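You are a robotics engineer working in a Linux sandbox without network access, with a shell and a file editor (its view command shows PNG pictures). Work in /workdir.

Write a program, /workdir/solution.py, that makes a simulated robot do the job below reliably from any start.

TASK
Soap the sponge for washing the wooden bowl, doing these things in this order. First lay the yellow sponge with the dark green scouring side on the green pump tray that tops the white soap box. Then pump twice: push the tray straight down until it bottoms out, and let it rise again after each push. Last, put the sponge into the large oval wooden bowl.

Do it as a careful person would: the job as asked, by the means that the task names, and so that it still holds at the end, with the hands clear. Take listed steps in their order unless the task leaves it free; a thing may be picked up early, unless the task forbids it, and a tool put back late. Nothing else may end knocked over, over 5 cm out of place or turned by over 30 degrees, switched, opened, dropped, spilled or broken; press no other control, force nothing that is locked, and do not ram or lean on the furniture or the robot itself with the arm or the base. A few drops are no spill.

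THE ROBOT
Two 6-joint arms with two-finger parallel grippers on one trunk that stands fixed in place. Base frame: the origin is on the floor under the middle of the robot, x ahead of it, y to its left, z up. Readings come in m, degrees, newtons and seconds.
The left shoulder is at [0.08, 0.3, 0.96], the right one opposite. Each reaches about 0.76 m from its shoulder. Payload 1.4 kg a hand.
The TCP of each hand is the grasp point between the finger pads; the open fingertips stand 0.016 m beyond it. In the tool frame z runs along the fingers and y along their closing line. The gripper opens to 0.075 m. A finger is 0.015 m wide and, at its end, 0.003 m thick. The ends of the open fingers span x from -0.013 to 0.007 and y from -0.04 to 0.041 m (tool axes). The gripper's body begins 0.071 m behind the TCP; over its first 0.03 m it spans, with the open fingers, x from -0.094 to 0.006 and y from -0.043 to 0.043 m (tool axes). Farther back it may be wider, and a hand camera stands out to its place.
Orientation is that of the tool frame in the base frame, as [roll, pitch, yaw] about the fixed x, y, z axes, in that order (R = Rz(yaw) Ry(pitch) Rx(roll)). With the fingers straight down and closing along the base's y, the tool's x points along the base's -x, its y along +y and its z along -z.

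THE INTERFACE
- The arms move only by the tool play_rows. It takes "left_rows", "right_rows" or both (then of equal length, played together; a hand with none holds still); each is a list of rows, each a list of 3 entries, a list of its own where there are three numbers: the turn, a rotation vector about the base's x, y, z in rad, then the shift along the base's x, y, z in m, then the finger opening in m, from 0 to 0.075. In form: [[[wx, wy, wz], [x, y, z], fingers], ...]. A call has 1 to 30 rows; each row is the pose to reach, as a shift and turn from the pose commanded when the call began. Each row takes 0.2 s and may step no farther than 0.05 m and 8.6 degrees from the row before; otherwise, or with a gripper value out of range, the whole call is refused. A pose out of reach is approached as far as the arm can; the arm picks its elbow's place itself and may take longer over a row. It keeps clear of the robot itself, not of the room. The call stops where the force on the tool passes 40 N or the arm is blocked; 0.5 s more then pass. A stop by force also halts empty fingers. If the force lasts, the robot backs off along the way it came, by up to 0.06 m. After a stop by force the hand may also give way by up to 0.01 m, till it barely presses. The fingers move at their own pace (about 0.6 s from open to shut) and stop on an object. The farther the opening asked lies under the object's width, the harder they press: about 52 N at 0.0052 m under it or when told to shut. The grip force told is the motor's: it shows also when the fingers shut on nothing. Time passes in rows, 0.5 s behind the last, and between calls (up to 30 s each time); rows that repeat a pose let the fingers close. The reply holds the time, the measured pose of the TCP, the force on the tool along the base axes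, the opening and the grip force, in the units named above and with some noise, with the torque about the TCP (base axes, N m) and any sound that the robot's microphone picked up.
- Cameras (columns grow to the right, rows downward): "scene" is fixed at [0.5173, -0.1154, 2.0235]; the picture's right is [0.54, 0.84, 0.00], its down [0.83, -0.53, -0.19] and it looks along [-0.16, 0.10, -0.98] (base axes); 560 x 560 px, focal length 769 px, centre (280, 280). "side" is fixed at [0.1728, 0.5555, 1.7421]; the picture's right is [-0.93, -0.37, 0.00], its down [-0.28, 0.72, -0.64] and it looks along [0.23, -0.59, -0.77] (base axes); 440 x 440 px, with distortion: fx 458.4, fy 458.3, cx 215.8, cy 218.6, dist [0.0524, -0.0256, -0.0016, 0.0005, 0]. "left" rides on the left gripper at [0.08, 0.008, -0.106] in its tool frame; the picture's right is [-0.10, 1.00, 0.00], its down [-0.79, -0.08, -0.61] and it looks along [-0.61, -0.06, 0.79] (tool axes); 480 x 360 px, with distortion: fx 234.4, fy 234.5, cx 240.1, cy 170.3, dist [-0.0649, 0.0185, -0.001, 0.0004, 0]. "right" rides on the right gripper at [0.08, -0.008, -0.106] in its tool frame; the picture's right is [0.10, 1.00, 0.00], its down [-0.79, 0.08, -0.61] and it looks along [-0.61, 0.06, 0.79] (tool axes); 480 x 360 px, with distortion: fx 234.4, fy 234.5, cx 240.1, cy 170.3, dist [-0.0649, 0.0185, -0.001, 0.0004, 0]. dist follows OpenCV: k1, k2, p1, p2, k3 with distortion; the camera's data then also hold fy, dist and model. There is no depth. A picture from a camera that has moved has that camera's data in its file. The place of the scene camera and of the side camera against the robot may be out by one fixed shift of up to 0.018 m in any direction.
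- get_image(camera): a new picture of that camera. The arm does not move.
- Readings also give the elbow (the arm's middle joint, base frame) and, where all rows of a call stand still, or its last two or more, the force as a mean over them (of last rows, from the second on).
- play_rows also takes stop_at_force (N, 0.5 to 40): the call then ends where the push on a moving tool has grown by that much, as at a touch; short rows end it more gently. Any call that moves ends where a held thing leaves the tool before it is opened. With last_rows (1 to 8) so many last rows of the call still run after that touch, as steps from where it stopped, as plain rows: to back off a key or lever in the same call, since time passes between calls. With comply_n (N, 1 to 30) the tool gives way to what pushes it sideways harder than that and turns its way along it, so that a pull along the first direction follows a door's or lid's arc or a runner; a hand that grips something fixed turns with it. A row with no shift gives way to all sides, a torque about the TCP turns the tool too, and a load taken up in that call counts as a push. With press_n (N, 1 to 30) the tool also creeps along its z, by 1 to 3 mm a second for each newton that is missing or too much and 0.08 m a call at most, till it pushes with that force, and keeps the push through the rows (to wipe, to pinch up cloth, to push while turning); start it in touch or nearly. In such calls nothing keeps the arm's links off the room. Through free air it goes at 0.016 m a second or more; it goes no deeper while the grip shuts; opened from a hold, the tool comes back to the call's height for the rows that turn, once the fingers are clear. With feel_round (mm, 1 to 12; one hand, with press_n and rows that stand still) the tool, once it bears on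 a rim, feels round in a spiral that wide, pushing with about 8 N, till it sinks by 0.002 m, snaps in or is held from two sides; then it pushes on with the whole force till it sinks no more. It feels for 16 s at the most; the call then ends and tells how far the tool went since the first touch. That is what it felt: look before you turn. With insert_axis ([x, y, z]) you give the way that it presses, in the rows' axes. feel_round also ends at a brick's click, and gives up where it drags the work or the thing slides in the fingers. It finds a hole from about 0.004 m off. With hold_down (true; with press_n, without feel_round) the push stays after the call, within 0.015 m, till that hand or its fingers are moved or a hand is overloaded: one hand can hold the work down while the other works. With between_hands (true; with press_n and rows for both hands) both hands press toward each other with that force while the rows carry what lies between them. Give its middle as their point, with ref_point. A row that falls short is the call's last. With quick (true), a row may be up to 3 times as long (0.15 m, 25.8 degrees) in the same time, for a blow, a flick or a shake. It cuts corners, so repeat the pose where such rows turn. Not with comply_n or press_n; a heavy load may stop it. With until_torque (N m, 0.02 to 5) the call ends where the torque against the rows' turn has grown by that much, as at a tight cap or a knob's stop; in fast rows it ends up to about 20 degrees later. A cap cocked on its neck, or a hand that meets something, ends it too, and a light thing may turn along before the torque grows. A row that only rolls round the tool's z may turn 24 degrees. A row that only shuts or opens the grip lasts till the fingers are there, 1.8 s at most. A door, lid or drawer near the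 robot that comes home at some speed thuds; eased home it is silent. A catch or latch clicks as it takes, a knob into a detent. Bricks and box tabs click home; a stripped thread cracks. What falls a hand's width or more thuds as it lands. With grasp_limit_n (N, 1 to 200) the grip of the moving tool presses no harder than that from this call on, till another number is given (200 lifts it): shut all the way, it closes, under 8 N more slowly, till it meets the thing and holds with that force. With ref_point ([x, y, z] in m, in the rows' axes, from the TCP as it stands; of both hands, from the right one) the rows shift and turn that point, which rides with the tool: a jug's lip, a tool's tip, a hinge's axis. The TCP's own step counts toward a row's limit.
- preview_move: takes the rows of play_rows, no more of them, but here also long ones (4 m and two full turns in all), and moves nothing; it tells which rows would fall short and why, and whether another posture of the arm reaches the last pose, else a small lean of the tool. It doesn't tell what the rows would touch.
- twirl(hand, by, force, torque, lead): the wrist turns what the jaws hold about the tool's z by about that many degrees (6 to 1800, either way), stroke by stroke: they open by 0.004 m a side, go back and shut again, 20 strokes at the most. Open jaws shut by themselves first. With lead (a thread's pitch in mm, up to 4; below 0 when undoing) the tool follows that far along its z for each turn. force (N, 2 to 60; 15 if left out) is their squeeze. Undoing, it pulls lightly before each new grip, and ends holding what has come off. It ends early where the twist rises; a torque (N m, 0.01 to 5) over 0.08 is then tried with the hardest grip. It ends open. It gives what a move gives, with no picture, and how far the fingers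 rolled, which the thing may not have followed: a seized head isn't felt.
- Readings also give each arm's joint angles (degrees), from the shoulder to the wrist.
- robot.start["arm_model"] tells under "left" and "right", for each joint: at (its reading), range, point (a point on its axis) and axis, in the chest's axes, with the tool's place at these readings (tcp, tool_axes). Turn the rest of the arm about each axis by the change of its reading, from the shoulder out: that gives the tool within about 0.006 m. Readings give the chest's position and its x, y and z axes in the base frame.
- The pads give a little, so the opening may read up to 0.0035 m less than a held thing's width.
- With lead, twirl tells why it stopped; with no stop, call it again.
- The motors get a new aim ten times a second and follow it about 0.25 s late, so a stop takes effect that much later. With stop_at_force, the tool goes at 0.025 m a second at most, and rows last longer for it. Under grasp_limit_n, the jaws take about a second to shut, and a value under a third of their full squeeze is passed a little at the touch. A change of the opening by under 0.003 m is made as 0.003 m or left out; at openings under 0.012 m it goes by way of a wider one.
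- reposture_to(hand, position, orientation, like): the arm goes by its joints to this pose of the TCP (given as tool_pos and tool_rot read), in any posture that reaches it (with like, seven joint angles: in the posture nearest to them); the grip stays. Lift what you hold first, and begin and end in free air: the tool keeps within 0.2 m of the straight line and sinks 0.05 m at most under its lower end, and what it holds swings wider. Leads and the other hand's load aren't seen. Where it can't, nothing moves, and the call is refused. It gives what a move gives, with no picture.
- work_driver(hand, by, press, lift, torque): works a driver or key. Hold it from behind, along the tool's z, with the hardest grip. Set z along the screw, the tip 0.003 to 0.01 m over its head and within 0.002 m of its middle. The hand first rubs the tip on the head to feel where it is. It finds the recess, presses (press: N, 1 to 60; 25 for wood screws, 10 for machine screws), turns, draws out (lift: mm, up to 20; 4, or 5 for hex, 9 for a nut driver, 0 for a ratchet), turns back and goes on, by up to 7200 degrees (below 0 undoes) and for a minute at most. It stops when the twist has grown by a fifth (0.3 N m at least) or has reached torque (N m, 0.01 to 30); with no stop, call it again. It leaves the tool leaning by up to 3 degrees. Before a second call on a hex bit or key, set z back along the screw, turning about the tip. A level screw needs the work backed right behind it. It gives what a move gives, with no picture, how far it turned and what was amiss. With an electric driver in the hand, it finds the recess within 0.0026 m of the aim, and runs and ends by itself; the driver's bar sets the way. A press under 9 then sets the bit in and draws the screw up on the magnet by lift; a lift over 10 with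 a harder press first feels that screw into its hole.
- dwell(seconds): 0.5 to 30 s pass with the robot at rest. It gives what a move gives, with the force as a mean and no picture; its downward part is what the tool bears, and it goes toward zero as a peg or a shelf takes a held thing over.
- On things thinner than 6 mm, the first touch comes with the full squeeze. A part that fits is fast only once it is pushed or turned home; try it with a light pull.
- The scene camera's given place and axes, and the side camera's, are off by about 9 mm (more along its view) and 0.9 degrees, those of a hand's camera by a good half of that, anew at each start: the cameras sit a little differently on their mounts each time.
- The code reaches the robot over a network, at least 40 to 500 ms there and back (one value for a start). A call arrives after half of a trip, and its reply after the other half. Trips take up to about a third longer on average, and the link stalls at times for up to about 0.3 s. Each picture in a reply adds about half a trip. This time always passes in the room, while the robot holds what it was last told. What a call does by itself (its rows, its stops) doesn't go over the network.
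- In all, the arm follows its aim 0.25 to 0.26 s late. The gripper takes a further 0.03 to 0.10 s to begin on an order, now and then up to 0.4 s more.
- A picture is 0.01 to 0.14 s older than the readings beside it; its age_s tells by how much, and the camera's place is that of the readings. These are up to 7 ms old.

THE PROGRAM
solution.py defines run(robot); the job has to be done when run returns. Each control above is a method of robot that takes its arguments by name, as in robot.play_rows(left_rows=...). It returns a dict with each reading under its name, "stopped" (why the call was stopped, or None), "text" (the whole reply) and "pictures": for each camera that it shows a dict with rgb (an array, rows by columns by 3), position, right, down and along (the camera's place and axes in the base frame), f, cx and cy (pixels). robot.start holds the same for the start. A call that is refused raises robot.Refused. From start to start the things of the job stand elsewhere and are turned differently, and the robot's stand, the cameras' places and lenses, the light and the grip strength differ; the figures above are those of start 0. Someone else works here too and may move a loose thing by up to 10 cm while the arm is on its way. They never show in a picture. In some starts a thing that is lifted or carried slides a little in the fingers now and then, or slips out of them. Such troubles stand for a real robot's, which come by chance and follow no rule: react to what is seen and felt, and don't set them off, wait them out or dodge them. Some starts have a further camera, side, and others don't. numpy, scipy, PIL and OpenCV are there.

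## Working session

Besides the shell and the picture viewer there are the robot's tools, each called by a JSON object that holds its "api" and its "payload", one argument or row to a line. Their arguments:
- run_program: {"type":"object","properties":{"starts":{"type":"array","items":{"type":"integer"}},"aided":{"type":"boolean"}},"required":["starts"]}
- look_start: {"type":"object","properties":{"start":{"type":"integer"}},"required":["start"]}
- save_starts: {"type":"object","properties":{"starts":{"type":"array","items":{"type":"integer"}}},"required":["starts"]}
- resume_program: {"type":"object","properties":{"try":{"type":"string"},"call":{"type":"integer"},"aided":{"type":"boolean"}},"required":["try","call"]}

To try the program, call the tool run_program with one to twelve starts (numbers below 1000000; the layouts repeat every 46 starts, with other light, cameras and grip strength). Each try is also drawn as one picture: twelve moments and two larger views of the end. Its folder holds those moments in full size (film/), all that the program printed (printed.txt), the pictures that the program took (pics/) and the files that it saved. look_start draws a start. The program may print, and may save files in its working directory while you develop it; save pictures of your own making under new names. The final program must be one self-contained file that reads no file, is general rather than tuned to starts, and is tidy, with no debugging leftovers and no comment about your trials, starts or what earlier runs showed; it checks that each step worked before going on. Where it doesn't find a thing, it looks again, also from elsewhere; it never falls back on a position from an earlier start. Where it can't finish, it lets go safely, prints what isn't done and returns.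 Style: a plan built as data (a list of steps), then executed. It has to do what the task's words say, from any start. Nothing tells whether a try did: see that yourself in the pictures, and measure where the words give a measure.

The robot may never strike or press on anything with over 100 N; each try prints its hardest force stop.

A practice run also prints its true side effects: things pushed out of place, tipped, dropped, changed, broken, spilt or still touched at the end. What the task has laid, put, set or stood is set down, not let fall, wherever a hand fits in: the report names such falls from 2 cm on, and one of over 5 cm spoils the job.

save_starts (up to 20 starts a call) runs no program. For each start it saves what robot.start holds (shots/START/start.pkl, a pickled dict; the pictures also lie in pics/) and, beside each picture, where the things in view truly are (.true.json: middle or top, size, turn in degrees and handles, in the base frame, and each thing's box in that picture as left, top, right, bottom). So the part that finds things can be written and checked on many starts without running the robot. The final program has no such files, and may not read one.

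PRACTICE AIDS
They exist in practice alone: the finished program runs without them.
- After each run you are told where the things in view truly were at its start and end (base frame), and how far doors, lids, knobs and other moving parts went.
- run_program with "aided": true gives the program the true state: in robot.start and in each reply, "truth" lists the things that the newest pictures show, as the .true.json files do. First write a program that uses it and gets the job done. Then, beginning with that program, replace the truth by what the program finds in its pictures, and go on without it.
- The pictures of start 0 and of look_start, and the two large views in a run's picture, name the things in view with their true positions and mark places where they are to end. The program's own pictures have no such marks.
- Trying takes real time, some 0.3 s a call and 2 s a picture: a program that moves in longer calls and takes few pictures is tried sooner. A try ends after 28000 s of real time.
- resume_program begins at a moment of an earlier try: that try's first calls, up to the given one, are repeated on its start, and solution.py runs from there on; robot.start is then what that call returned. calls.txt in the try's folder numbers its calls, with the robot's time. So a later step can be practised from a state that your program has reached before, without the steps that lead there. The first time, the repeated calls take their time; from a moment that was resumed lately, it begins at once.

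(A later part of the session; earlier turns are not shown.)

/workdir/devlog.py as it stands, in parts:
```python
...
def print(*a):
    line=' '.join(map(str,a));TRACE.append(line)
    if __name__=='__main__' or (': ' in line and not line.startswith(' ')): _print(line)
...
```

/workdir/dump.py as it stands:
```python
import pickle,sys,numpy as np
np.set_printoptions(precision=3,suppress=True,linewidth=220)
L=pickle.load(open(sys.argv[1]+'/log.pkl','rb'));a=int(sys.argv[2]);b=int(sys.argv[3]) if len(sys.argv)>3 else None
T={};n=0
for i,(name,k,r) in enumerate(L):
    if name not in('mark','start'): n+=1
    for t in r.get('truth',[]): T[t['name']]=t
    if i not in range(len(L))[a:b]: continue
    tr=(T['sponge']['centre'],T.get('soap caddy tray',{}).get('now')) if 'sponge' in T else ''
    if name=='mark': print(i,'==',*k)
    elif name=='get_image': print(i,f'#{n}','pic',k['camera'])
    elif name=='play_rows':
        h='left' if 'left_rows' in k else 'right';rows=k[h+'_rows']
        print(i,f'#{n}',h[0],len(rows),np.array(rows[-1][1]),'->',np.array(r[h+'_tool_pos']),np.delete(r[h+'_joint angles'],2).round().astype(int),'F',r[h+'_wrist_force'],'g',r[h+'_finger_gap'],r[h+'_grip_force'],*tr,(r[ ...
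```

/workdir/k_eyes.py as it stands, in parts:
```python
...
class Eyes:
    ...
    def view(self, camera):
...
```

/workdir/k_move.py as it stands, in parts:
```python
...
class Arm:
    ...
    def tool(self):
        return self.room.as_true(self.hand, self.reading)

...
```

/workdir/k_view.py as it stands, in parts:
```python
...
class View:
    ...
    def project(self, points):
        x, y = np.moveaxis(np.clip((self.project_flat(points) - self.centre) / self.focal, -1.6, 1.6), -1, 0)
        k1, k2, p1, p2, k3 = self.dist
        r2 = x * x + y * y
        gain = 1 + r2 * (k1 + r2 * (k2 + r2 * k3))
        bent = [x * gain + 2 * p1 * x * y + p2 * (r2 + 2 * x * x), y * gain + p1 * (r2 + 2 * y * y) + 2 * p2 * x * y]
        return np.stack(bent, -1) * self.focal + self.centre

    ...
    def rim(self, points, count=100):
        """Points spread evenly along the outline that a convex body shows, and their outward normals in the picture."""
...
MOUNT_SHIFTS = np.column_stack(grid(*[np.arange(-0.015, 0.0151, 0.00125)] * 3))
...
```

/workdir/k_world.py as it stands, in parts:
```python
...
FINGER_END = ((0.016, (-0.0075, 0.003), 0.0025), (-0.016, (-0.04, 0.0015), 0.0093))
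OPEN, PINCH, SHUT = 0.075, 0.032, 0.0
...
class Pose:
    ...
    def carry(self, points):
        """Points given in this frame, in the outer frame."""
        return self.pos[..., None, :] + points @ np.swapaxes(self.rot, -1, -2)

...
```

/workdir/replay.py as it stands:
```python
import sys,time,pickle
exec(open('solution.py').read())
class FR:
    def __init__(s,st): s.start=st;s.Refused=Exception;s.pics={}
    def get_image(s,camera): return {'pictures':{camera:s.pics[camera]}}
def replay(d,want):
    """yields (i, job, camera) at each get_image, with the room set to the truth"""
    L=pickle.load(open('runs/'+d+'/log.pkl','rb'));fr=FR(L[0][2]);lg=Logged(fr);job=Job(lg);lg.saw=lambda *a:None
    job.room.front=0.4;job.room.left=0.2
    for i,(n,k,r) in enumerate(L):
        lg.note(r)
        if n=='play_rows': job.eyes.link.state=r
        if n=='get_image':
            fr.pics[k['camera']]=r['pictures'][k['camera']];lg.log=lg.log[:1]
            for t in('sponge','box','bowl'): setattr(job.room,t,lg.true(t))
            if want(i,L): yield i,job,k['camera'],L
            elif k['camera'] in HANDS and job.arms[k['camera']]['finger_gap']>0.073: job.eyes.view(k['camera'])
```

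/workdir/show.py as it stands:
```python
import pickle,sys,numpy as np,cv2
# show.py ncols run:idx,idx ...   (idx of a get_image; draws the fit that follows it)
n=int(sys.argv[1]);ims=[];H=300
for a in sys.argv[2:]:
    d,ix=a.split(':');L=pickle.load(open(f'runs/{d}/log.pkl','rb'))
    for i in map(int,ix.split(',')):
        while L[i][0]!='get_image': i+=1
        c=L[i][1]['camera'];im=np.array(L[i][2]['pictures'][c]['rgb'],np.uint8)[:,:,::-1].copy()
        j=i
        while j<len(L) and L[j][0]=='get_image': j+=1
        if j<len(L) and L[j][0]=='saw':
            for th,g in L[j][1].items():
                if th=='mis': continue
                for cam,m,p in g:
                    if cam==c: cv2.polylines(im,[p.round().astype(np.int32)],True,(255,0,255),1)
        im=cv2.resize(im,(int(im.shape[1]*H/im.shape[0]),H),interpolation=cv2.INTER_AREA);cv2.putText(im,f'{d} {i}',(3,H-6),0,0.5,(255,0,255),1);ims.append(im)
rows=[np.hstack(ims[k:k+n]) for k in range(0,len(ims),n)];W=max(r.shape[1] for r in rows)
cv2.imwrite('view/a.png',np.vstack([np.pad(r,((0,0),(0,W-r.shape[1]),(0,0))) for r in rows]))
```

{"api": "run_program", "payload": {
  "starts": [12,36,22,27,1,4,5,6,7,8],
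  "aided": true
}}

```text
start 12: the program ran to its end; ended at 276 s after 135 calls; force stops 0; side effects: none; picture: runs/013_start12/film.png
truly, at the start (base frame, m): sponge middle [0.573, -0.012, 0.926]; washing-up soap caddy middle [0.552, 0.157, 0.932], turned -77.0 degrees; soap caddy tray middle [0.552, 0.156, 0.955], slid to -0.0 (shut 0.0, open 0.008); wooden dough bowl middle [0.811, -0.234, 0.962], turned -78.0 degrees; linen top drawer middle [0.603, -0.106, 0.755], slid to 0.0 (shut 0.0, open 0.43); sink cupboard right door middle [0.409, 0.351, 0.512], turned to 0.0 degrees (shut 0.0, open 105.0)
truly, at the end (base frame, m): sponge middle [0.784, -0.214, 0.969]; washing-up soap caddy middle [0.552, 0.157, 0.932], turned -77.0 degrees; soap caddy tray middle [0.552, 0.156, 0.955], slid to -0.0 (shut 0.0, open 0.008); wooden dough bowl middle [0.811, -0.234, 0.962], turned -78.0 degrees
truly, parts that move: soap caddy tray slides from 0 (shut) to 8 (open) mm: -0 at the start, -0 to 8 on the way, -0 at the end; linen top drawer slides from 0 (shut) to 430 (open) mm: 0 at the start, 0 to 0 on the way, 0 at the end; sink cupboard right door turns from 0 (shut) to 105 (open) degrees: 0 at the start, 0 to 0 on the way, 0 at the end; splashback socket switch turns from -7 (shut) to 7 (open) degrees: -7 at the start, -7 to -7 on the way, -7 at the end; second splashback socket switch turns from -7 (shut) to 7 (open) degrees: 7 at the start, 7 to 7 on the way, 7 at the end; linen middle drawer slides from 0 (shut) to 430 (open) mm: 0 at the start, 0 to 0 on the way, 0 at the end
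Done: the sponge is soaped and lies in the bowl.
tray peaks [8.0, 8.0, 4.5]

start 36: the program ran to its end; ended at 253 s after 131 calls; force stops 0; side effects: none; picture: runs/013_start36/film.png
truly, at the start (base frame, m): sponge middle [0.536, 0.146, 0.926]; washing-up soap caddy middle [0.654, 0.199, 0.93], turned 94.0 degrees; soap caddy tray middle [0.654, 0.199, 0.954], slid to -0.0 (shut 0.0, open 0.008); wooden dough bowl middle [0.687, -0.08, 0.962], turned 163.0 degrees; sink cupboard right door middle [0.509, 0.451, 0.512], turned to 0.0 degrees (shut 0.0, open 105.0)
truly, at the end (base frame, m): sponge middle [0.641, -0.091, 0.947]; washing-up soap caddy middle [0.654, 0.199, 0.93], turned 94.0 degrees; soap caddy tray middle [0.654, 0.199, 0.954], slid to -0.0 (shut 0.0, open 0.008); wooden dough bowl middle [0.687, -0.08, 0.962], turned 163.0 degrees
truly, parts that move: soap caddy tray slides from 0 (shut) to 8 (open) mm: -0 at the start, -0 to 8 on the way, -0 at the end; sink cupboard right door turns from 0 (shut) to 105 (open) degrees: 0 at the start, 0 to 0 on the way, 0 at the end; linen top drawer slides from 0 (shut) to 430 (open) mm: 0 at the start, 0 to 0 on the way, 0 at the end; kitchen tap lever turns from 0 (shut) to 48 (open) degrees: -0 at the start, -0 to -0 on the way, -0 at the end
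Done: the sponge is soaped and lies in the bowl.
tray peaks [8.0, 8.0, 4.5]

start 22: the program ran to its end; ended at 193 s after 94 calls; force stops 0; side effects: none; picture: runs/013_start22/film.png
truly, at the start (base frame, m): sponge middle [0.398, -0.096, 0.926]; washing-up soap caddy middle [0.377, 0.098, 0.93], turned -73.0 degrees; soap caddy tray middle [0.377, 0.098, 0.954], slid to -0.0 (shut 0.0, open 0.008); wooden dough bowl middle [0.817, -0.283, 0.962], turned -83.0 degrees; linen top drawer middle [0.553, -0.156, 0.755], slid to 0.0 (shut 0.0, open 0.43)
truly, at the end (base frame, m): sponge middle [0.779, -0.274, 0.969]; washing-up soap caddy middle [0.377, 0.098, 0.93], turned -73.0 degrees; soap caddy tray middle [0.377, 0.098, 0.954], slid to -0.0 (shut 0.0, open 0.008); wooden dough bowl middle [0.817, -0.283, 0.962], turned -83.0 degrees
truly, parts that move: soap caddy tray slides from 0 (shut) to 8 (open) mm: -0 at the start, -0 to 8 on the way, -0 at the end; linen top drawer slides from 0 (shut) to 430 (open) mm: 0 at the start, 0 to 0 on the way, 0 at the end; second splashback socket switch turns from -7 (shut) to 7 (open) degrees: 7 at the start, 7 to 7 on the way, 7 at the end; splashback socket switch turns from -7 (shut) to 7 (open) degrees: -7 at the start, -7 to -7 on the way, -7 at the end
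Done: the sponge is soaped and lies in the bowl.
tray peaks [8.0, 8.0]

start 27: the program ran to its end; ended at 277 s after 119 calls; force stops 0; side effects: none; picture: runs/013_start27/film.png
truly, at the start (base frame, m): sponge middle [0.504, -0.065, 0.926]; washing-up soap caddy middle [0.495, 0.133, 0.93], turned -177.0 degrees; soap caddy tray middle [0.495, 0.133, 0.954], slid to -0.0 (shut 0.0, open 0.008); wooden dough bowl middle [0.81, -0.177, 0.962], turned -100.0 degrees; linen top drawer middle [0.603, -0.106, 0.755], slid to 0.0 (shut 0.0, open 0.43); sink cupboard right door middle [0.409, 0.351, 0.512], turned to 0.0 degrees (shut 0.0, open 105.0)
truly, at the end (base frame, m): sponge middle [0.512, 0.129, 0.99]; washing-up soap caddy middle [0.495, 0.133, 0.93], turned -177.0 degrees; soap caddy tray middle [0.495, 0.133, 0.954], slid to -0.0 (shut 0.0, open 0.008); wooden dough bowl middle [0.81, -0.177, 0.962], turned -100.0 degrees
truly, parts that move: soap caddy tray slides from 0 (shut) to 8 (open) mm: -0 at the start, -0 to -0 on the way, -0 at the end; linen top drawer slides from 0 (shut) to 430 (open) mm: 0 at the start, 0 to 0 on the way, 0 at the end; sink cupboard right door turns from 0 (shut) to 105 (open) degrees: 0 at the start, 0 to 0 on the way, 0 at the end; linen middle drawer slides from 0 (shut) to 430 (open) mm: 0 at the start, 0 to 0 on the way, 0 at the end
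lay the sponge on the tray: the sponge is not to be seen where it was
pump the first time: the sponge is not to be seen where it was
pump the first time: the sponge is not to be seen where it was
pump the first time: the sponge is not to be seen where it was
pump the first time: the sponge is not to be seen where it was
pump the first time: the sponge is not to be seen where it was
pump the first time: the sponge is not to be seen where it was
Not done: pump the first time; pump the second time; put the sponge into the bowl; take the hands clear
tray peaks []

start 1: the program ran to its end; ended at 204 s after 103 calls; force stops 0; side effects: none; picture: runs/013_start1/film.png
truly, at the start (base frame, m): sponge middle [0.461, -0.047, 0.926]; washing-up soap caddy middle [0.544, 0.152, 0.93], turned -24.0 degrees; soap caddy tray middle [0.544, 0.152, 0.954], slid to -0.0 (shut 0.0, open 0.008); wooden dough bowl middle [0.753, -0.177, 0.962], turned 167.0 degrees; linen top drawer middle [0.603, -0.106, 0.755], slid to 0.0 (shut 0.0, open 0.43); sink cupboard right door middle [0.409, 0.351, 0.512], turned to 0.0 degrees (shut 0.0, open 105.0)
truly, at the end (base frame, m): sponge middle [0.677, -0.171, 0.952]; washing-up soap caddy middle [0.544, 0.152, 0.93], turned -24.0 degrees; soap caddy tray middle [0.544, 0.152, 0.954], slid to -0.0 (shut 0.0, open 0.008); wooden dough bowl middle [0.753, -0.177, 0.962], turned 167.0 degrees
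truly, parts that move: soap caddy tray slides from 0 (shut) to 8 (open) mm: -0 at the start, -0 to 8 on the way, -0 at the end; linen top drawer slides from 0 (shut) to 430 (open) mm: 0 at the start, 0 to 0 on the way, 0 at the end; sink cupboard right door turns from 0 (shut) to 105 (open) degrees: 0 at the start, 0 to 0 on the way, 0 at the end; kitchen tap lever turns from 0 (shut) to 48 (open) degrees: -0 at the start, -0 to -0 on the way, -0 at the end; second splashback socket switch turns from -7 (shut) to 7 (open) degrees: 7 at the start, 7 to 7 on the way, 7 at the end; splashback socket switch turns from -7 (shut) to 7 (open) degrees: -7 at the start, -7 to -7 on the way, -7 at the end
Done: the sponge is soaped and lies in the bowl.
tray peaks [8.0, 8.0, 3.4]

start 4: the program ran to its end; ended at 189 s after 101 calls; force stops 0; side effects: none; picture: runs/013_start4/film.png
truly, at the start (base frame, m): sponge middle [0.437, -0.071, 0.926]; washing-up soap caddy middle [0.476, 0.116, 0.932], turned 30.0 degrees; soap caddy tray middle [0.476, 0.115, 0.956], slid to -0.0 (shut 0.0, open 0.008); wooden dough bowl middle [0.672, -0.157, 0.962], turned 87.0 degrees; linen top drawer middle [0.553, -0.156, 0.755], slid to 0.0 (shut 0.0, open 0.43)
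truly, at the end (base frame, m): sponge middle [0.636, -0.155, 0.949]; washing-up soap caddy middle [0.479, 0.111, 0.932], turned 28.0 degrees; soap caddy tray middle [0.479, 0.11, 0.955], slid to -0.0 (shut 0.0, open 0.008); wooden dough bowl middle [0.672, -0.157, 0.962], turned 87.0 degrees
truly, parts that move: soap caddy tray slides from 0 (shut) to 8 (open) mm: -0 at the start, -0 to 8 on the way, -0 at the end; linen top drawer slides from 0 (shut) to 430 (open) mm: 0 at the start, 0 to 0 on the way, 0 at the end; linen middle drawer slides from 0 (shut) to 430 (open) mm: 0 at the start, 0 to 0 on the way, 0 at the end; kitchen tap lever turns from 0 (shut) to 48 (open) degrees: -0 at the start, -0 to -0 on the way, -0 at the end; second splashback socket switch turns from -7 (shut) to 7 (open) degrees: 7 at the start, 7 to 7 on the way, 7 at the end; splashback socket switch turns from -7 (shut) to 7 (open) degrees: -7 at the start, -7 to -7 on the way, -7 at the end
Done: the sponge is soaped and lies in the bowl.
tray peaks [8.0, 8.0, 2.6]

start 5: the program ran to its end; ended at 198 s after 107 calls; force stops 0; side effects: none; picture: runs/013_start5/film.png
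truly, at the start (base frame, m): sponge middle [0.419, 0.062, 0.926]; washing-up soap caddy middle [0.458, 0.204, 0.93], turned 154.0 degrees; soap caddy tray middle [0.458, 0.204, 0.954], slid to -0.0 (shut 0.0, open 0.008); wooden dough bowl middle [0.767, -0.188, 0.962], turned 110.0 degrees; linen top drawer middle [0.553, -0.056, 0.755], slid to 0.0 (shut 0.0, open 0.43)
truly, at the end (base frame, m): sponge middle [0.725, -0.159, 0.969]; washing-up soap caddy middle [0.458, 0.204, 0.93], turned 154.0 degrees; soap caddy tray middle [0.458, 0.204, 0.954], slid to -0.0 (shut 0.0, open 0.008); wooden dough bowl middle [0.767, -0.188, 0.962], turned 110.0 degrees
truly, parts that move: soap caddy tray slides from 0 (shut) to 8 (open) mm: -0 at the start, -0 to 8 on the way, -0 at the end; linen top drawer slides from 0 (shut) to 430 (open) mm: 0 at the start, 0 to 0 on the way, 0 at the end; linen middle drawer slides from 0 (shut) to 430 (open) mm: 0 at the start, 0 to 0 on the way, 0 at the end; second splashback socket switch turns from -7 (shut) to 7 (open) degrees: 7 at the start, 7 to 7 on the way, 7 at the end; splashback socket switch turns from -7 (shut) to 7 (open) degrees: -7 at the start, -7 to -7 on the way, -7 at the end
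Done: the sponge is soaped and lies in the bowl.
tray peaks [8.0, 8.0, 5.5]

start 6: the program ran to its end; ended at 244 s after 119 calls; force stops 0; side effects: none; picture: runs/013_start6/film.png
truly, at the start (base frame, m): sponge middle [0.437, -0.034, 0.926]; washing-up soap caddy middle [0.514, 0.14, 0.93], turned -169.0 degrees; soap caddy tray middle [0.514, 0.14, 0.954], slid to -0.0 (shut 0.0, open 0.008); wooden dough bowl middle [0.784, -0.155, 0.962], turned -136.0 degrees; linen top drawer middle [0.603, -0.106, 0.755], slid to 0.0 (shut 0.0, open 0.43); sink cupboard right door middle [0.409, 0.351, 0.512], turned to 0.0 degrees (shut 0.0, open 105.0)
truly, at the end (base frame, m): sponge middle [0.746, -0.193, 0.971]; washing-up soap caddy middle [0.514, 0.14, 0.93], turned -169.0 degrees; soap caddy tray middle [0.514, 0.14, 0.954], slid to -0.0 (shut 0.0, open 0.008); wooden dough bowl middle [0.784, -0.155, 0.962], turned -136.0 degrees
truly, parts that move: soap caddy tray slides from 0 (shut) to 8 (open) mm: -0 at the start, -0 to 8 on the way, -0 at the end; linen top drawer slides from 0 (shut) to 430 (open) mm: 0 at the start, 0 to 0 on the way, 0 at the end; sink cupboard right door turns from 0 (shut) to 105 (open) degrees: 0 at the start, 0 to 0 on the way, 0 at the end; second splashback socket switch turns from -7 (shut) to 7 (open) degrees: 7 at the start, 7 to 7 on the way, 7 at the end; splashback socket switch turns from -7 (shut) to 7 (open) degrees: -7 at the start, -7 to -7 on the way, -7 at the end
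Done: the sponge is soaped and lies in the bowl.
tray peaks [8.0, 8.0, 4.5]

start 7: the program ran to its end; ended at 176 s after 94 calls; force stops 0; side effects: sponge was let fall 4 cm into its place; picture: runs/013_start7/film.png
truly, at the start (base frame, m): sponge middle [0.414, -0.064, 0.926]; washing-up soap caddy middle [0.459, 0.089, 0.93], turned 171.0 degrees; soap caddy tray middle [0.459, 0.089, 0.954], slid to -0.0 (shut 0.0, open 0.008); wooden dough bowl middle [0.786, -0.183, 0.962], turned -26.0 degrees; linen top drawer middle [0.603, -0.106, 0.755], slid to 0.0 (shut 0.0, open 0.43); sink cupboard right door middle [0.409, 0.351, 0.512], turned to 0.0 degrees (shut 0.0, open 105.0)
truly, at the end (base frame, m): sponge middle [0.759, -0.193, 0.955]; washing-up soap caddy middle [0.459, 0.089, 0.93], turned 171.0 degrees; soap caddy tray middle [0.459, 0.089, 0.954], slid to -0.0 (shut 0.0, open 0.008); wooden dough bowl middle [0.786, -0.183, 0.962], turned -26.0 degrees
truly, parts that move: soap caddy tray slides from 0 (shut) to 8 (open) mm: -0 at the start, -0 to 8 on the way, -0 at the end; linen top drawer slides from 0 (shut) to 430 (open) mm: 0 at the start, 0 to 0 on the way, 0 at the end; sink cupboard right door turns from 0 (shut) to 105 (open) degrees: 0 at the start, 0 to 0 on the way, 0 at the end
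Done: the sponge is soaped and lies in the bowl.
tray peaks [8.0, 8.0, 3.9]

start 8: the program ran to its end; ended at 253 s after 129 calls; force stops 0; side effects: none; picture: runs/013_start8/film.png
truly, at the start (base frame, m): sponge middle [0.421, -0.05, 0.926]; washing-up soap caddy middle [0.543, 0.074, 0.93], turned 61.0 degrees; soap caddy tray middle [0.543, 0.074, 0.954], slid to -0.0 (shut 0.0, open 0.008); wooden dough bowl middle [0.766, -0.192, 0.962], turned -171.0 degrees; linen top drawer middle [0.603, -0.106, 0.755], slid to 0.0 (shut 0.0, open 0.43); sink cupboard right door middle [0.409, 0.351, 0.512], turned to 0.0 degrees (shut 0.0, open 105.0)
truly, at the end (base frame, m): sponge middle [0.779, -0.14, 0.963]; washing-up soap caddy middle [0.543, 0.074, 0.93], turned 61.0 degrees; soap caddy tray middle [0.543, 0.074, 0.954], slid to -0.0 (shut 0.0, open 0.008); wooden dough bowl middle [0.766, -0.192, 0.962], turned -171.0 degrees
truly, parts that move: soap caddy tray slides from 0 (shut) to 8 (open) mm: -0 at the start, -0 to 8 on the way, -0 at the end; linen top drawer slides from 0 (shut) to 430 (open) mm: 0 at the start, 0 to 0 on the way, 0 at the end; sink cupboard right door turns from 0 (shut) to 105 (open) degrees: 0 at the start, 0 to 0 on the way, 0 at the end; splashback socket switch turns from -7 (shut) to 7 (open) degrees: -7 at the start, -7 to -7 on the way, -7 at the end; second splashback socket switch turns from -7 (shut) to 7 (open) degrees: 7 at the start, 7 to 7 on the way, 7 at the end
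lay the sponge on the tray: the sponge slipped out of the hand
Done: the sponge is soaped and lies in the bowl.
tray peaks [8.0, 8.0, 2.3]
```

```bash
cd /workdir; sed -n 1,32p runs/013_start27/trace.txt; echo; sed -n 1,26p runs/013_start8/trace.txt; echo; tail -22 runs/013_start5/trace.txt
```

```text
== 1 #0 find the sponge, the soap box and the bowl
  13 saw box 0.79/0.84/0.76/0.63 d[4 8 0] 1° bowl 0.71/0.61/0.50/0.50 d[ 4 11  1] -0° sponge 0.94/0.94/0.73/0.73 d[ 6  6 -1] 1°
== 15 #12 lay the sponge on the tray
fetch left 4.0 42.0 -0.0 relay right 8.2
  18 saw sponge 0.71 d[-5 -7  0] -2° mis z12 [-2  0  0]
  off [ 4.  1. 21.] 3.0
  23 saw sponge 0.88 d[-4 -7  0] -2° mis z11 [-2  0  0]
  off [1. 0. 0.] 0.0
  27 glance sponge 0.95 [4 3 1]
  lateral -2.4
  33 before g0.0 off [-0.4  1.3  0.7] [ 0.509 -0.05   0.944]
  34 before g0.9 off [-0.2  1.2 -1.5] [ 0.513 -0.057  0.945]
  35 gripped l g8.8 25mm true-believed [14 15 19] top 34 at [ 0.514 -0.058  0.945]
  37 lifted l g8.6 26mm true-believed [14 15 18] top 35 at [ 0.513 -0.057  0.983]
seat 0 0.9
  40 vantage l g9.0 26mm true-believed [15  8 16] top 38 at [0.485 0.108 1.034]
  41 saw box 0.55 d[ 3 -2  0] -0° mis z11 [-1  0  0]
seat 0 0.9
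  47 glance box 0.92 [ 0  3 -2]
  49 release l g8.6 26mm true-believed [14  5 17] top 35 at [0.513 0.137 0.995]
  52 saw NONE 0.08 0.08 0.07 0.07 0.03
lay the sponge on the tray: the sponge is not to be seen where it was
  63 saw bowl 0.74/0.69/0.66/0.60 d[ 3  7 -1] -1° sponge 0.34/0.29 d[ 10   9 -15] -0°
== 65 #54 pump the first time
  68 saw NONE 0.12 0.10 0.10 0.10 0.09
pump the first time: the sponge is not to be seen where it was
  77 saw bowl 0.73/0.72/0.66/0.61 d[ 6 -2 -1] -2° sponge 0.31/0.25/0.24 d[  9  -1 -15] -7°
  81 saw NONE 0.16 0.16 0.13 0.13 0.12
pump the first time: the sponge is not to be seen where it was
  92 saw bowl 0.72/0.71/0.66/0.61 d[ 2 -1  0] -2° sponge 0.29/0.24/0.20 d[  6  -1 -15] -9°
  96 saw NONE 0.15 0.15 0.11 0.10 0.10
pump the first time: the sponge is not to be seen where it was

== 1 #0 find the sponge, the soap box and the bowl
  13 saw box 0.87/0.88/0.81/0.80 d[ 5 -3 -1] -0° bowl 0.89/0.67/0.31 d[ 7 -3  0] 1° sponge 0.92/0.90/0.82 d[ 6 -3  1] -0°
== 15 #12 lay the sponge on the tray
fetch right 4.8 51.0 -0.0 relay right 11.9
  18 saw sponge 0.78 d[-4  3  1] -0° mis z8 [1 1 0]
  off [ 4. 11. 22.] 2.0
  22 saw sponge 0.88 d[-4  4  1] -0° mis z7 [0 1 0]
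  off [2. 1. 1.] 1.0
  25 glance sponge 0.83 [ 1 -2 -2]
  lateral 2.5
  28 before g0.0 off [-0.8 -0.   1.6] [ 0.421 -0.05   0.926]
  29 gripped r g7.2 33mm true-believed [ 5 -6 -1] top 19 at [ 0.422 -0.055  0.927]
  31 lifted r g5.1 32mm true-believed [ 7 -7 -6] top 21 at [ 0.421 -0.06   0.946]
seat 0 0.0
lay the sponge on the tray: the sponge slipped out of the hand
  41 saw box 0.87/0.89/0.84/0.79 d[ 4 -1 -1] -0° bowl 0.89/0.74/0.67/0.44 d[ 5 -1  1] 1° sponge 0.93/0.87/0.85 d[ 4 -1  1] -0°
fetch right 4.8 51.0 -0.0 relay right 11.9
  45 saw sponge 0.82 d[-3  3  0] 0° mis z8 [0 0 0]
  off [ 7.  9. 23.] 2.0
  51 saw sponge 0.88 d[-3  3  0] -0° mis z7 [0 1 0]
  off [0. 0. 1.] 0.0
  55 glance sponge 0.85 [ 0 -1 -2]
  lateral 0.5
  58 before g0.1 off [ 0.6 -1.2  0.2] [ 0.426 -0.054  0.926]
  59 gripped r g8.0 32mm true-believed [ 4 -4  0] top 19 at [ 0.428 -0.057  0.927]
  61 lifted r g7.0 32mm true-believed [ 6 -5 -5] top 22 at [ 0.429 -0.059  0.955]

  83 gripped l g8.9 30mm true-believed [ 2  1 -4] top 19 at [0.457 0.208 0.97 ]
  85 lifted l g7.9 32mm true-believed [ 3  1 -5] top 20 at [0.456 0.208 1.009]
  89 release l g7.9 32mm true-believed [ 2 -2 -7] top 20 at [ 0.421 -0.072  0.928]
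  92 saw sponge 1.00 d[-2  2  0] 0° mis z11 [2 0 0] S
fetch right 15.9 20.0 -0.026 relay right 23.1
  98 saw sponge 1.00 d[-3 -3 -2] -1° mis z0 [1 2 0] S
  off [10.  6. 34.] 3.0
  101 saw sponge 1.00 d[-3 -3 -2] -2° mis z0 [0 1 0] S
  off [0. 1. 1.] 1.0
  104 glance sponge 0.96 [ 0 -1  0]
  lateral -0.3
  107 before g0.0 off [ 0.5 -1.2  0.9] [ 0.421 -0.072  0.926]
  108 gripped r g8.7 33mm true-believed [6 2 1] top 16 at [ 0.424 -0.073  0.927]
  110 lifted r g8.5 33mm true-believed [ 6  3 -2] top 18 at [ 0.423 -0.075  0.951]
  113 vantage r g8.0 33mm true-believed [  3   3 -11] top 47 at [ 0.433 -0.121  1.084]
  116 saw bowl 0.38/0.73/0.48 d[-4  6  1] 1° mis z8 [2 3 0] S
bowl [13.9] drop 29 [11. 56. 38. 26.  1.  5.]
  122 saw bowl 0.58 d[-10   1   1] 6° S
  124 release r g7.7 33mm true-believed [6 7 2] top 49 at [ 0.731 -0.161  0.971]
  in bowl right 23.1
== 132 #106 take the hands clear
Done: the sponge is soaped and lies in the bowl.
```

```bash
cd /workdir && grep -h "push" runs/013_*/trace.txt | sed 's/  push //' | sort -k3 -n | awk '{printf "%s | ", $0; if (NR%4==0) print ""}'; echo; grep -h "glance\|lateral" runs/013_*/trace.txt | awk '{$1=$1; printf "%s | ", $0; if (NR%6==0) print ""}'
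```

```text
left tilt 15: 26.3 mm 7.7 N 0.008 | left tilt 20: 26.0 mm 4.9 N 0.008 | left tilt 20: 26.2 mm 6.5 N 0.008 | left tilt 20: 30.6 mm 6.3 N 0.008 | 
left tilt 25: 18.0 mm 3.7 N 0.008 | left tilt 25: 21.5 mm 2.8 N 0.008 | left tilt 25: 21.5 mm 6.7 N 0.008 | left tilt 25: 21.9 mm 4.7 N 0.008 | 
left tilt 25: 22.9 mm 8.1 N 0.008 | left tilt 25: 23.0 mm 6.5 N 0.008 | left tilt 25: 23.3 mm 5.6 N 0.008 | left tilt 25: 23.6 mm 3.3 N 0.008 | 
left tilt 25: 23.9 mm 8.4 N 0.008 | left tilt 25: 24.0 mm 2.8 N 0.008 | left tilt 25: 24.0 mm 6.3 N 0.008 | left tilt 25: 24.2 mm 7.0 N 0.008 | 
left tilt 25: 24.7 mm 5.0 N 0.008 | left tilt 25: 26.5 mm 7.1 N 0.008 | left tilt 25: 26.5 mm 7.2 N 0.008 | left tilt 25: 26.6 mm 10.3 N 0.008 | 
left tilt 25: 26.6 mm 3.3 N 0.008 | left tilt 25: 27.0 mm 10.5 N 0.008 | left tilt 25: 27.3 mm 7.8 N 0.008 | left tilt 25: 27.9 mm 5.8 N 0.008 | 
left tilt 25: 27.9 mm 8.5 N 0.008 | left tilt 25: 28.1 mm 6.6 N 0.008 | left tilt 30: 22.0 mm 1.7 N 0.008 | left tilt 30: 24.6 mm 1.7 N 0.008 | 
left tilt 30: 25.0 mm 2.5 N 0.008 | left tilt 30: 26.4 mm 3.3 N 0.008 | left tilt 30: 27.6 mm 4.6 N 0.008 | left tilt 40: 19.7 mm 0.5 N 0.008 | 
left tilt 40: 22.3 mm 0.9 N 0.008 | left tilt 40: 22.8 mm 1.6 N 0.008 | left tilt 40: 25.3 mm 2.8 N 0.008 | left tilt 40: 27.6 mm 4.9 N 0.008 | 
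right tilt 40: 19.2 mm 6.5 N 0.008 | right tilt 40: 20.8 mm 4.8 N 0.008 | right tilt 40: 22.5 mm 7.6 N 0.008 | right tilt 40: 24.3 mm 6.1 N 0.008 | 
right tilt 40: 26.6 mm 8.8 N 0.008 | left tilt 45: 17.9 mm 6.6 N 0.0074 | left tilt 45: 20.7 mm 7.2 N 0.008 | left tilt 45: 22.9 mm 7.4 N 0.008 | 
left tilt 45: 24.1 mm 7.2 N 0.008 | left tilt 45: 25.9 mm 8.4 N 0.008 | left tilt 45: 28.3 mm 9.1 N 0.008 | right tilt 45: 16.6 mm 3.5 N 0.008 | 
right tilt 45: 20.2 mm 2.2 N 0.008 | right tilt 45: 21.6 mm 3.8 N 0.008 | right tilt 45: 23.0 mm 7.1 N 0.008 | right tilt 45: 25.0 mm 7.3 N 0.008 | 
right tilt 45: 27.0 mm 7.2 N 0.008 | 
26 glance sponge 0.98 [1 1 0] | lateral -0.8 | 42 glance box 0.93 [-2 2 -4] | 93 glance sponge 0.77 [4 0 0] | lateral -0.3 | 41 glance sponge 0.97 [ 0 1 -1] | 
lateral -0.5 | 56 glance box 0.93 [-3 3 -2] | 103 glance sponge 0.72 [ 0 0 -2] | lateral 0.9 | 131 glance sponge 0.98 [0 1 2] | lateral -0.2 | 
31 glance sponge 0.98 [0 1 1] | lateral -1.3 | 44 glance box 0.94 [-5 3 -1] | 86 glance sponge 0.95 [-1 0 2] | lateral 0.9 | 27 glance sponge 0.95 [4 3 1] | 
lateral -2.4 | 47 glance box 0.92 [ 0 3 -2] | 24 glance sponge 0.93 [ 3 -1 -1] | lateral 0.9 | 41 glance box 0.90 [-6 0 -2] | 95 glance sponge 0.89 [-1 0 -1] | 
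lateral 1.8 | 122 glance sponge 0.69 [ 4 1 -1] | lateral -1.0 | 22 glance sponge 0.98 [-1 0 0] | lateral 0.2 | 40 glance box 0.95 [ 0 0 -4] | 
88 glance sponge 0.72 [-1 -2 -1] | lateral 1.6 | 23 glance sponge 0.97 [ 0 0 -1] | lateral 0.7 | 39 glance box 0.88 [-4 2 -4] | 79 glance sponge 0.84 [ 0 1 -2] | 
lateral -3.1 | 104 glance sponge 0.96 [ 0 -1 0] | lateral -0.3 | 27 glance sponge 0.97 [ 2 0 -3] | lateral -0.3 | 42 glance box 0.90 [ 3 -6 -4] | 
86 glance sponge 0.78 [ 1 -2 -4] | lateral 2.0 | 116 glance sponge 0.93 [-2 0 1] | lateral 1.4 | 25 glance sponge 0.98 [-1 0 -1] | lateral 0.6 | 
39 glance box 0.90 [-1 1 -1] | 83 glance sponge 0.93 [0 0 1] | lateral 0.3 | 25 glance sponge 0.83 [ 1 -2 -2] | lateral 2.5 | 55 glance sponge 0.85 [ 0 -1 -2] | 
lateral 0.5 | 70 glance box 0.95 [ 3 3 -2] | 124 glance sponge 0.95 [ 1 3 -2] | lateral -3.9 | 
```

```bash
cd /workdir && python dump.py runs/013_start27 22 36 | cut -c1-190; python dump.py runs/013_start5 76 86 | cut -c1-190;  python dump.py runs/013_start8 27 36| cut -c1-220; python show.py 4 013_start27:23,27,35,52 013_start8:25,29,31,40
```

```text
22 #20 l 3 [-0.    -0.     0.011] -> [ 0.487 -0.078  0.981] [ 47  50  40  61 121  66] F [5.2, -5.7, 0.5] g 0.0749 0.1 [0.504, -0.065, 0.926] -0.0 
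23 #21 pic left
25 #23 l 3 [ 0.006  0.003 -0.015] -> [ 0.491 -0.077  0.969] [ 46  48  44  57 121  66] F [5.1, -6.4, 2.8] g 0.0749 0.1 [0.504, -0.065, 0.926] -0.0 
26 #24 l 1 [ 0.002  0.002 -0.004] -> [ 0.494 -0.074  0.968] [ 46  48  45  56 120  65] F [8.5, -10.7, 3.2] g 0.0749 0.0 [0.505, -0.065, 0.927] -0.0 
27 #25 pic left
29 #27 l 3 [ 0.005  0.005 -0.021] -> [ 0.496 -0.069  0.949] [ 45  47  51  51 120  64] F [2.1, -4.9, 2.2] g 0.0749 0.1 [0.508, -0.049, 0.944] -0.0 
30 #28 l 1 [ 0.002 -0.001 -0.002] -> [ 0.5   -0.069  0.951] [ 45  47  51  51 120  65] F [-5.4, 4.8, -1.7] g 0.0749 0.1 [0.509, -0.05, 0.944] -0.0 
31 #29 l 1 [-0.001 -0.001 -0.004] -> [ 0.499 -0.07   0.95 ] [ 45  48  51  51 120  64] F [-0.6, 0.3, 0.5] g 0.0749 0.0 [0.509, -0.05, 0.944] -0.0 
32 #30 l 1 [-0.    -0.    -0.003] -> [ 0.5   -0.07   0.948] [ 45  48  50  51 120  65] F [-9.0, 9.9, -2.4] g 0.0749 0.0 [0.509, -0.05, 0.944] -0.0 
33 #31 l 5 [0. 0. 0.] -> [ 0.499 -0.071  0.946] [ 45  48  50  51 120  65] F [-2.2, 2.4, -0.6] g 0.0317 0.9 [0.513, -0.057, 0.945] -0.0 
34 #32 l 5 [0. 0. 0.] -> [ 0.5   -0.071  0.945] [ 45  48  50  51 120  65] F [-1.1, 0.8, 0.7] g 0.0252 8.8 [0.514, -0.058, 0.945] -0.0 
35 #33 pic left
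76 #71 pic left
78 #73 l 3 [ 0.004  0.003 -0.017] -> [0.449 0.202 1.005] [ 18  16  82  60 108  34] F [4.1, -1.0, 3.7] g 0.075 0.0 [0.457, 0.207, 0.973] -0.0 
79 #74 pic left
81 #76 l 3 [ 0.005  0.005 -0.02 ] -> [0.455 0.208 0.987] [ 17  16  86  55 108  34] F [-1.8, 0.0, 1.3] g 0.075 0.1 [0.457, 0.207, 0.973] -0.0 
82 #77 l 5 [0. 0. 0.] -> [0.456 0.208 0.987] [ 17  16  86  55 108  34] F [-0.1, 0.2, 0.8] g 0.0302 8.9 [0.457, 0.208, 0.97] 0.0055 stopped in row 2 (left hand): the held thing left the tool;
83 #78 pic left
84 #79 l 4 [0.   0.   0.04] -> [0.455 0.208 1.026] [ 17  16  76  64 108  34] F [-4.1, 1.8, -2.6] g 0.0319 7.9 [0.456, 0.208, 1.009] -0.0 
85 #80 pic left
27 #25 r 3 [ 0.011 -0.003 -0.018] -> [ 0.417 -0.048  0.945] [ 48  18 100  29 132  29] F [-0.5, 0.3, 2.1] g 0.075 0.0 [0.421, -0.05, 0.926] -0.0 
28 #26 r 5 [0. 0. 0.] -> [ 0.419 -0.046  0.946] [ 48  18 100  28 132  29] F [-1.3, 1.3, 2.8] g 0.0327 7.2 [0.422, -0.055, 0.927] -0.0 
29 #27 pic right
30 #28 r 5 [0.   0.   0.04] -> [ 0.417 -0.05   0.97 ] [ 48  18  95  37 132  29] F [-0.4, -0.1, -2.2] g 0.0324 5.1 [0.421, -0.06, 0.946] -0.0 
31 #29 pic right
32 #30 r 22 [0.131 0.052 0.083] -> [ 0.417 -0.049  0.97 ] [ 48  18  95  37 132  29] F [-0.1, 0.5, -0.3] g 0.0315 1.0 [0.424, -0.07, 0.941] -0.0 stopped in row 1 (right hand): the held thing left the tool; the comma
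33 #31 r 3 [0.   0.   0.04] -> [ 0.416 -0.05   1.002] [ 48  18  87  45 132  29] F [-1.0, -2.2, -3.0] g 0.0315 1.3 [0.423, -0.071, 0.973] -0.0 
34 #32 r 15 [-0.177 -0.16   0.185] -> [ 0.253 -0.199  1.188] [ 27 -18  72  88  90   3] F [0.4, 2.5, 3.1] g 0.075 0.1 [0.426, -0.054, 0.926] -0.0 
35 #33 r 4 [-0.013 -0.011 -0.002] -> [ 0.25  -0.201  1.187] [ 27 -18  72  88  90   3] F [0.7, -1.5, -1.4] g 0.075 0.1 [0.426, -0.054, 0.926] -0.0 
```

View /workdir/view/a.png

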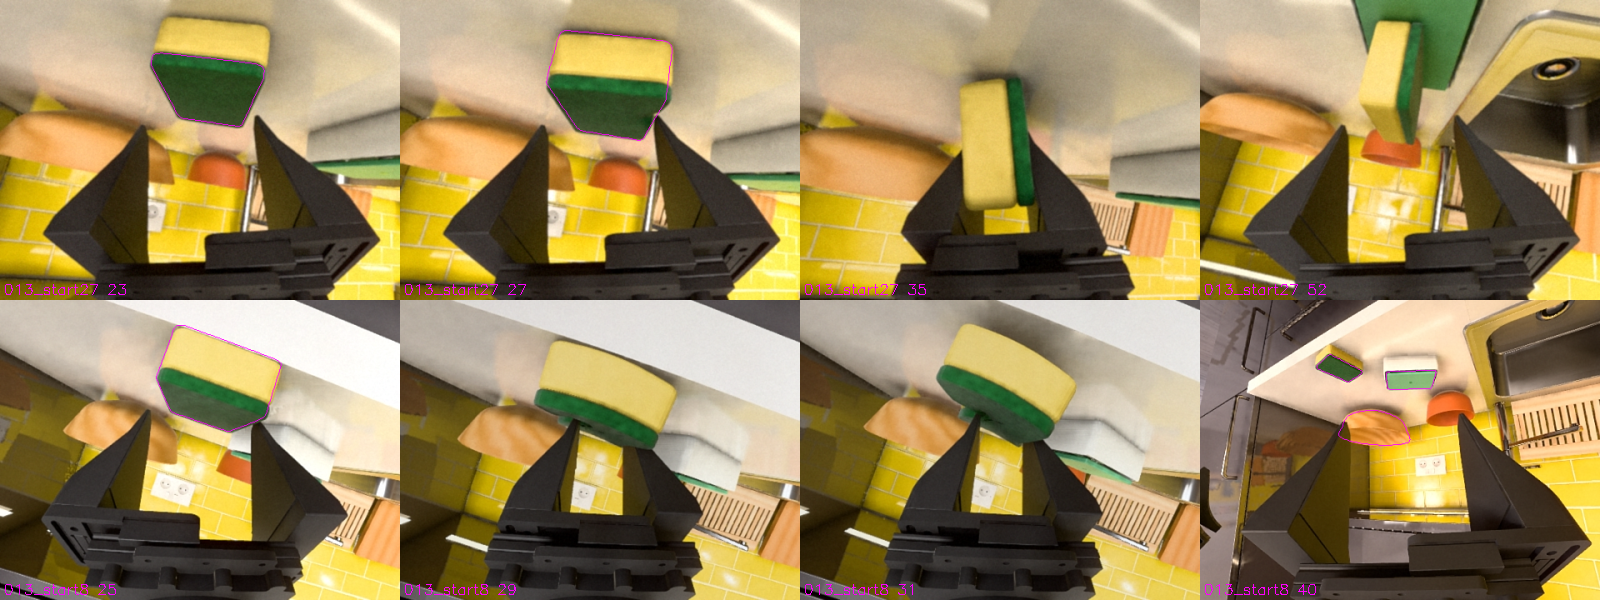

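```bash
cd /workdir && cat > t.py <<'E'
exec(open('replay.py').read())
ims=[]
for d,idx in(('013_start27',27),('013_start8',25),('013_start8',124),('013_start5',79),('013_start6',27),('013_start36',95)):
  for i,job,cam,L in replay(d,lambda i,L:i>=idx):
    v=job.eyes.view(cam);im=cv2.resize(np.array(L[i][2]['pictures'][cam]['rgb'],np.uint8)[:,:,::-1],None,fx=3,fy=3,interpolation=cv2.INTER_CUBIC)
    print(d,i,cam,MOUNT_SHIFTS[job.eyes.mount_score[cam].argmax()]*1000,job.eyes.mount_score[cam].max(),job.arms[cam]['finger_gap'])
    for side in(-1,1):
        ends = [(x, side * (OPEN / 2 + 0.0005 + y), z) for z, xs, thick in FINGER_END for x in xs for y in (0, thick)]
        p=v.project(v.rim(v.tool.carry(np.array(ends)),60)[0]);cv2.polylines(im,[(p*3+1).round().astype(np.int32)],True,(255,0,255),1)
    ims.append(im[210:690,440:1040]);break
cv2.imwrite('view/a.png',np.vstack([np.hstack(ims[:3]),np.hstack(ims[3:])]))
E
OMP_NUM_THREADS=1 python t.py
```

```text
013_start27 27 left [-7.5   1.25  8.75] 0.7832338830208148 0.0749
013_start8 25 right [-7.5  -1.25  1.25] 0.8970744712569682 0.075
013_start8 124 right [-7.5  -1.25 -0.  ] 2.501692750132869 0.0745
013_start5 79 left [ 1.25 -1.25 -3.75] 1.453945603366991 0.075
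013_start6 27 left [-5.   2.5  2.5] 0.8120482086062036 0.075
013_start36 95 left [-7.5  -3.75  3.75] 1.7533876821997805 0.075
```

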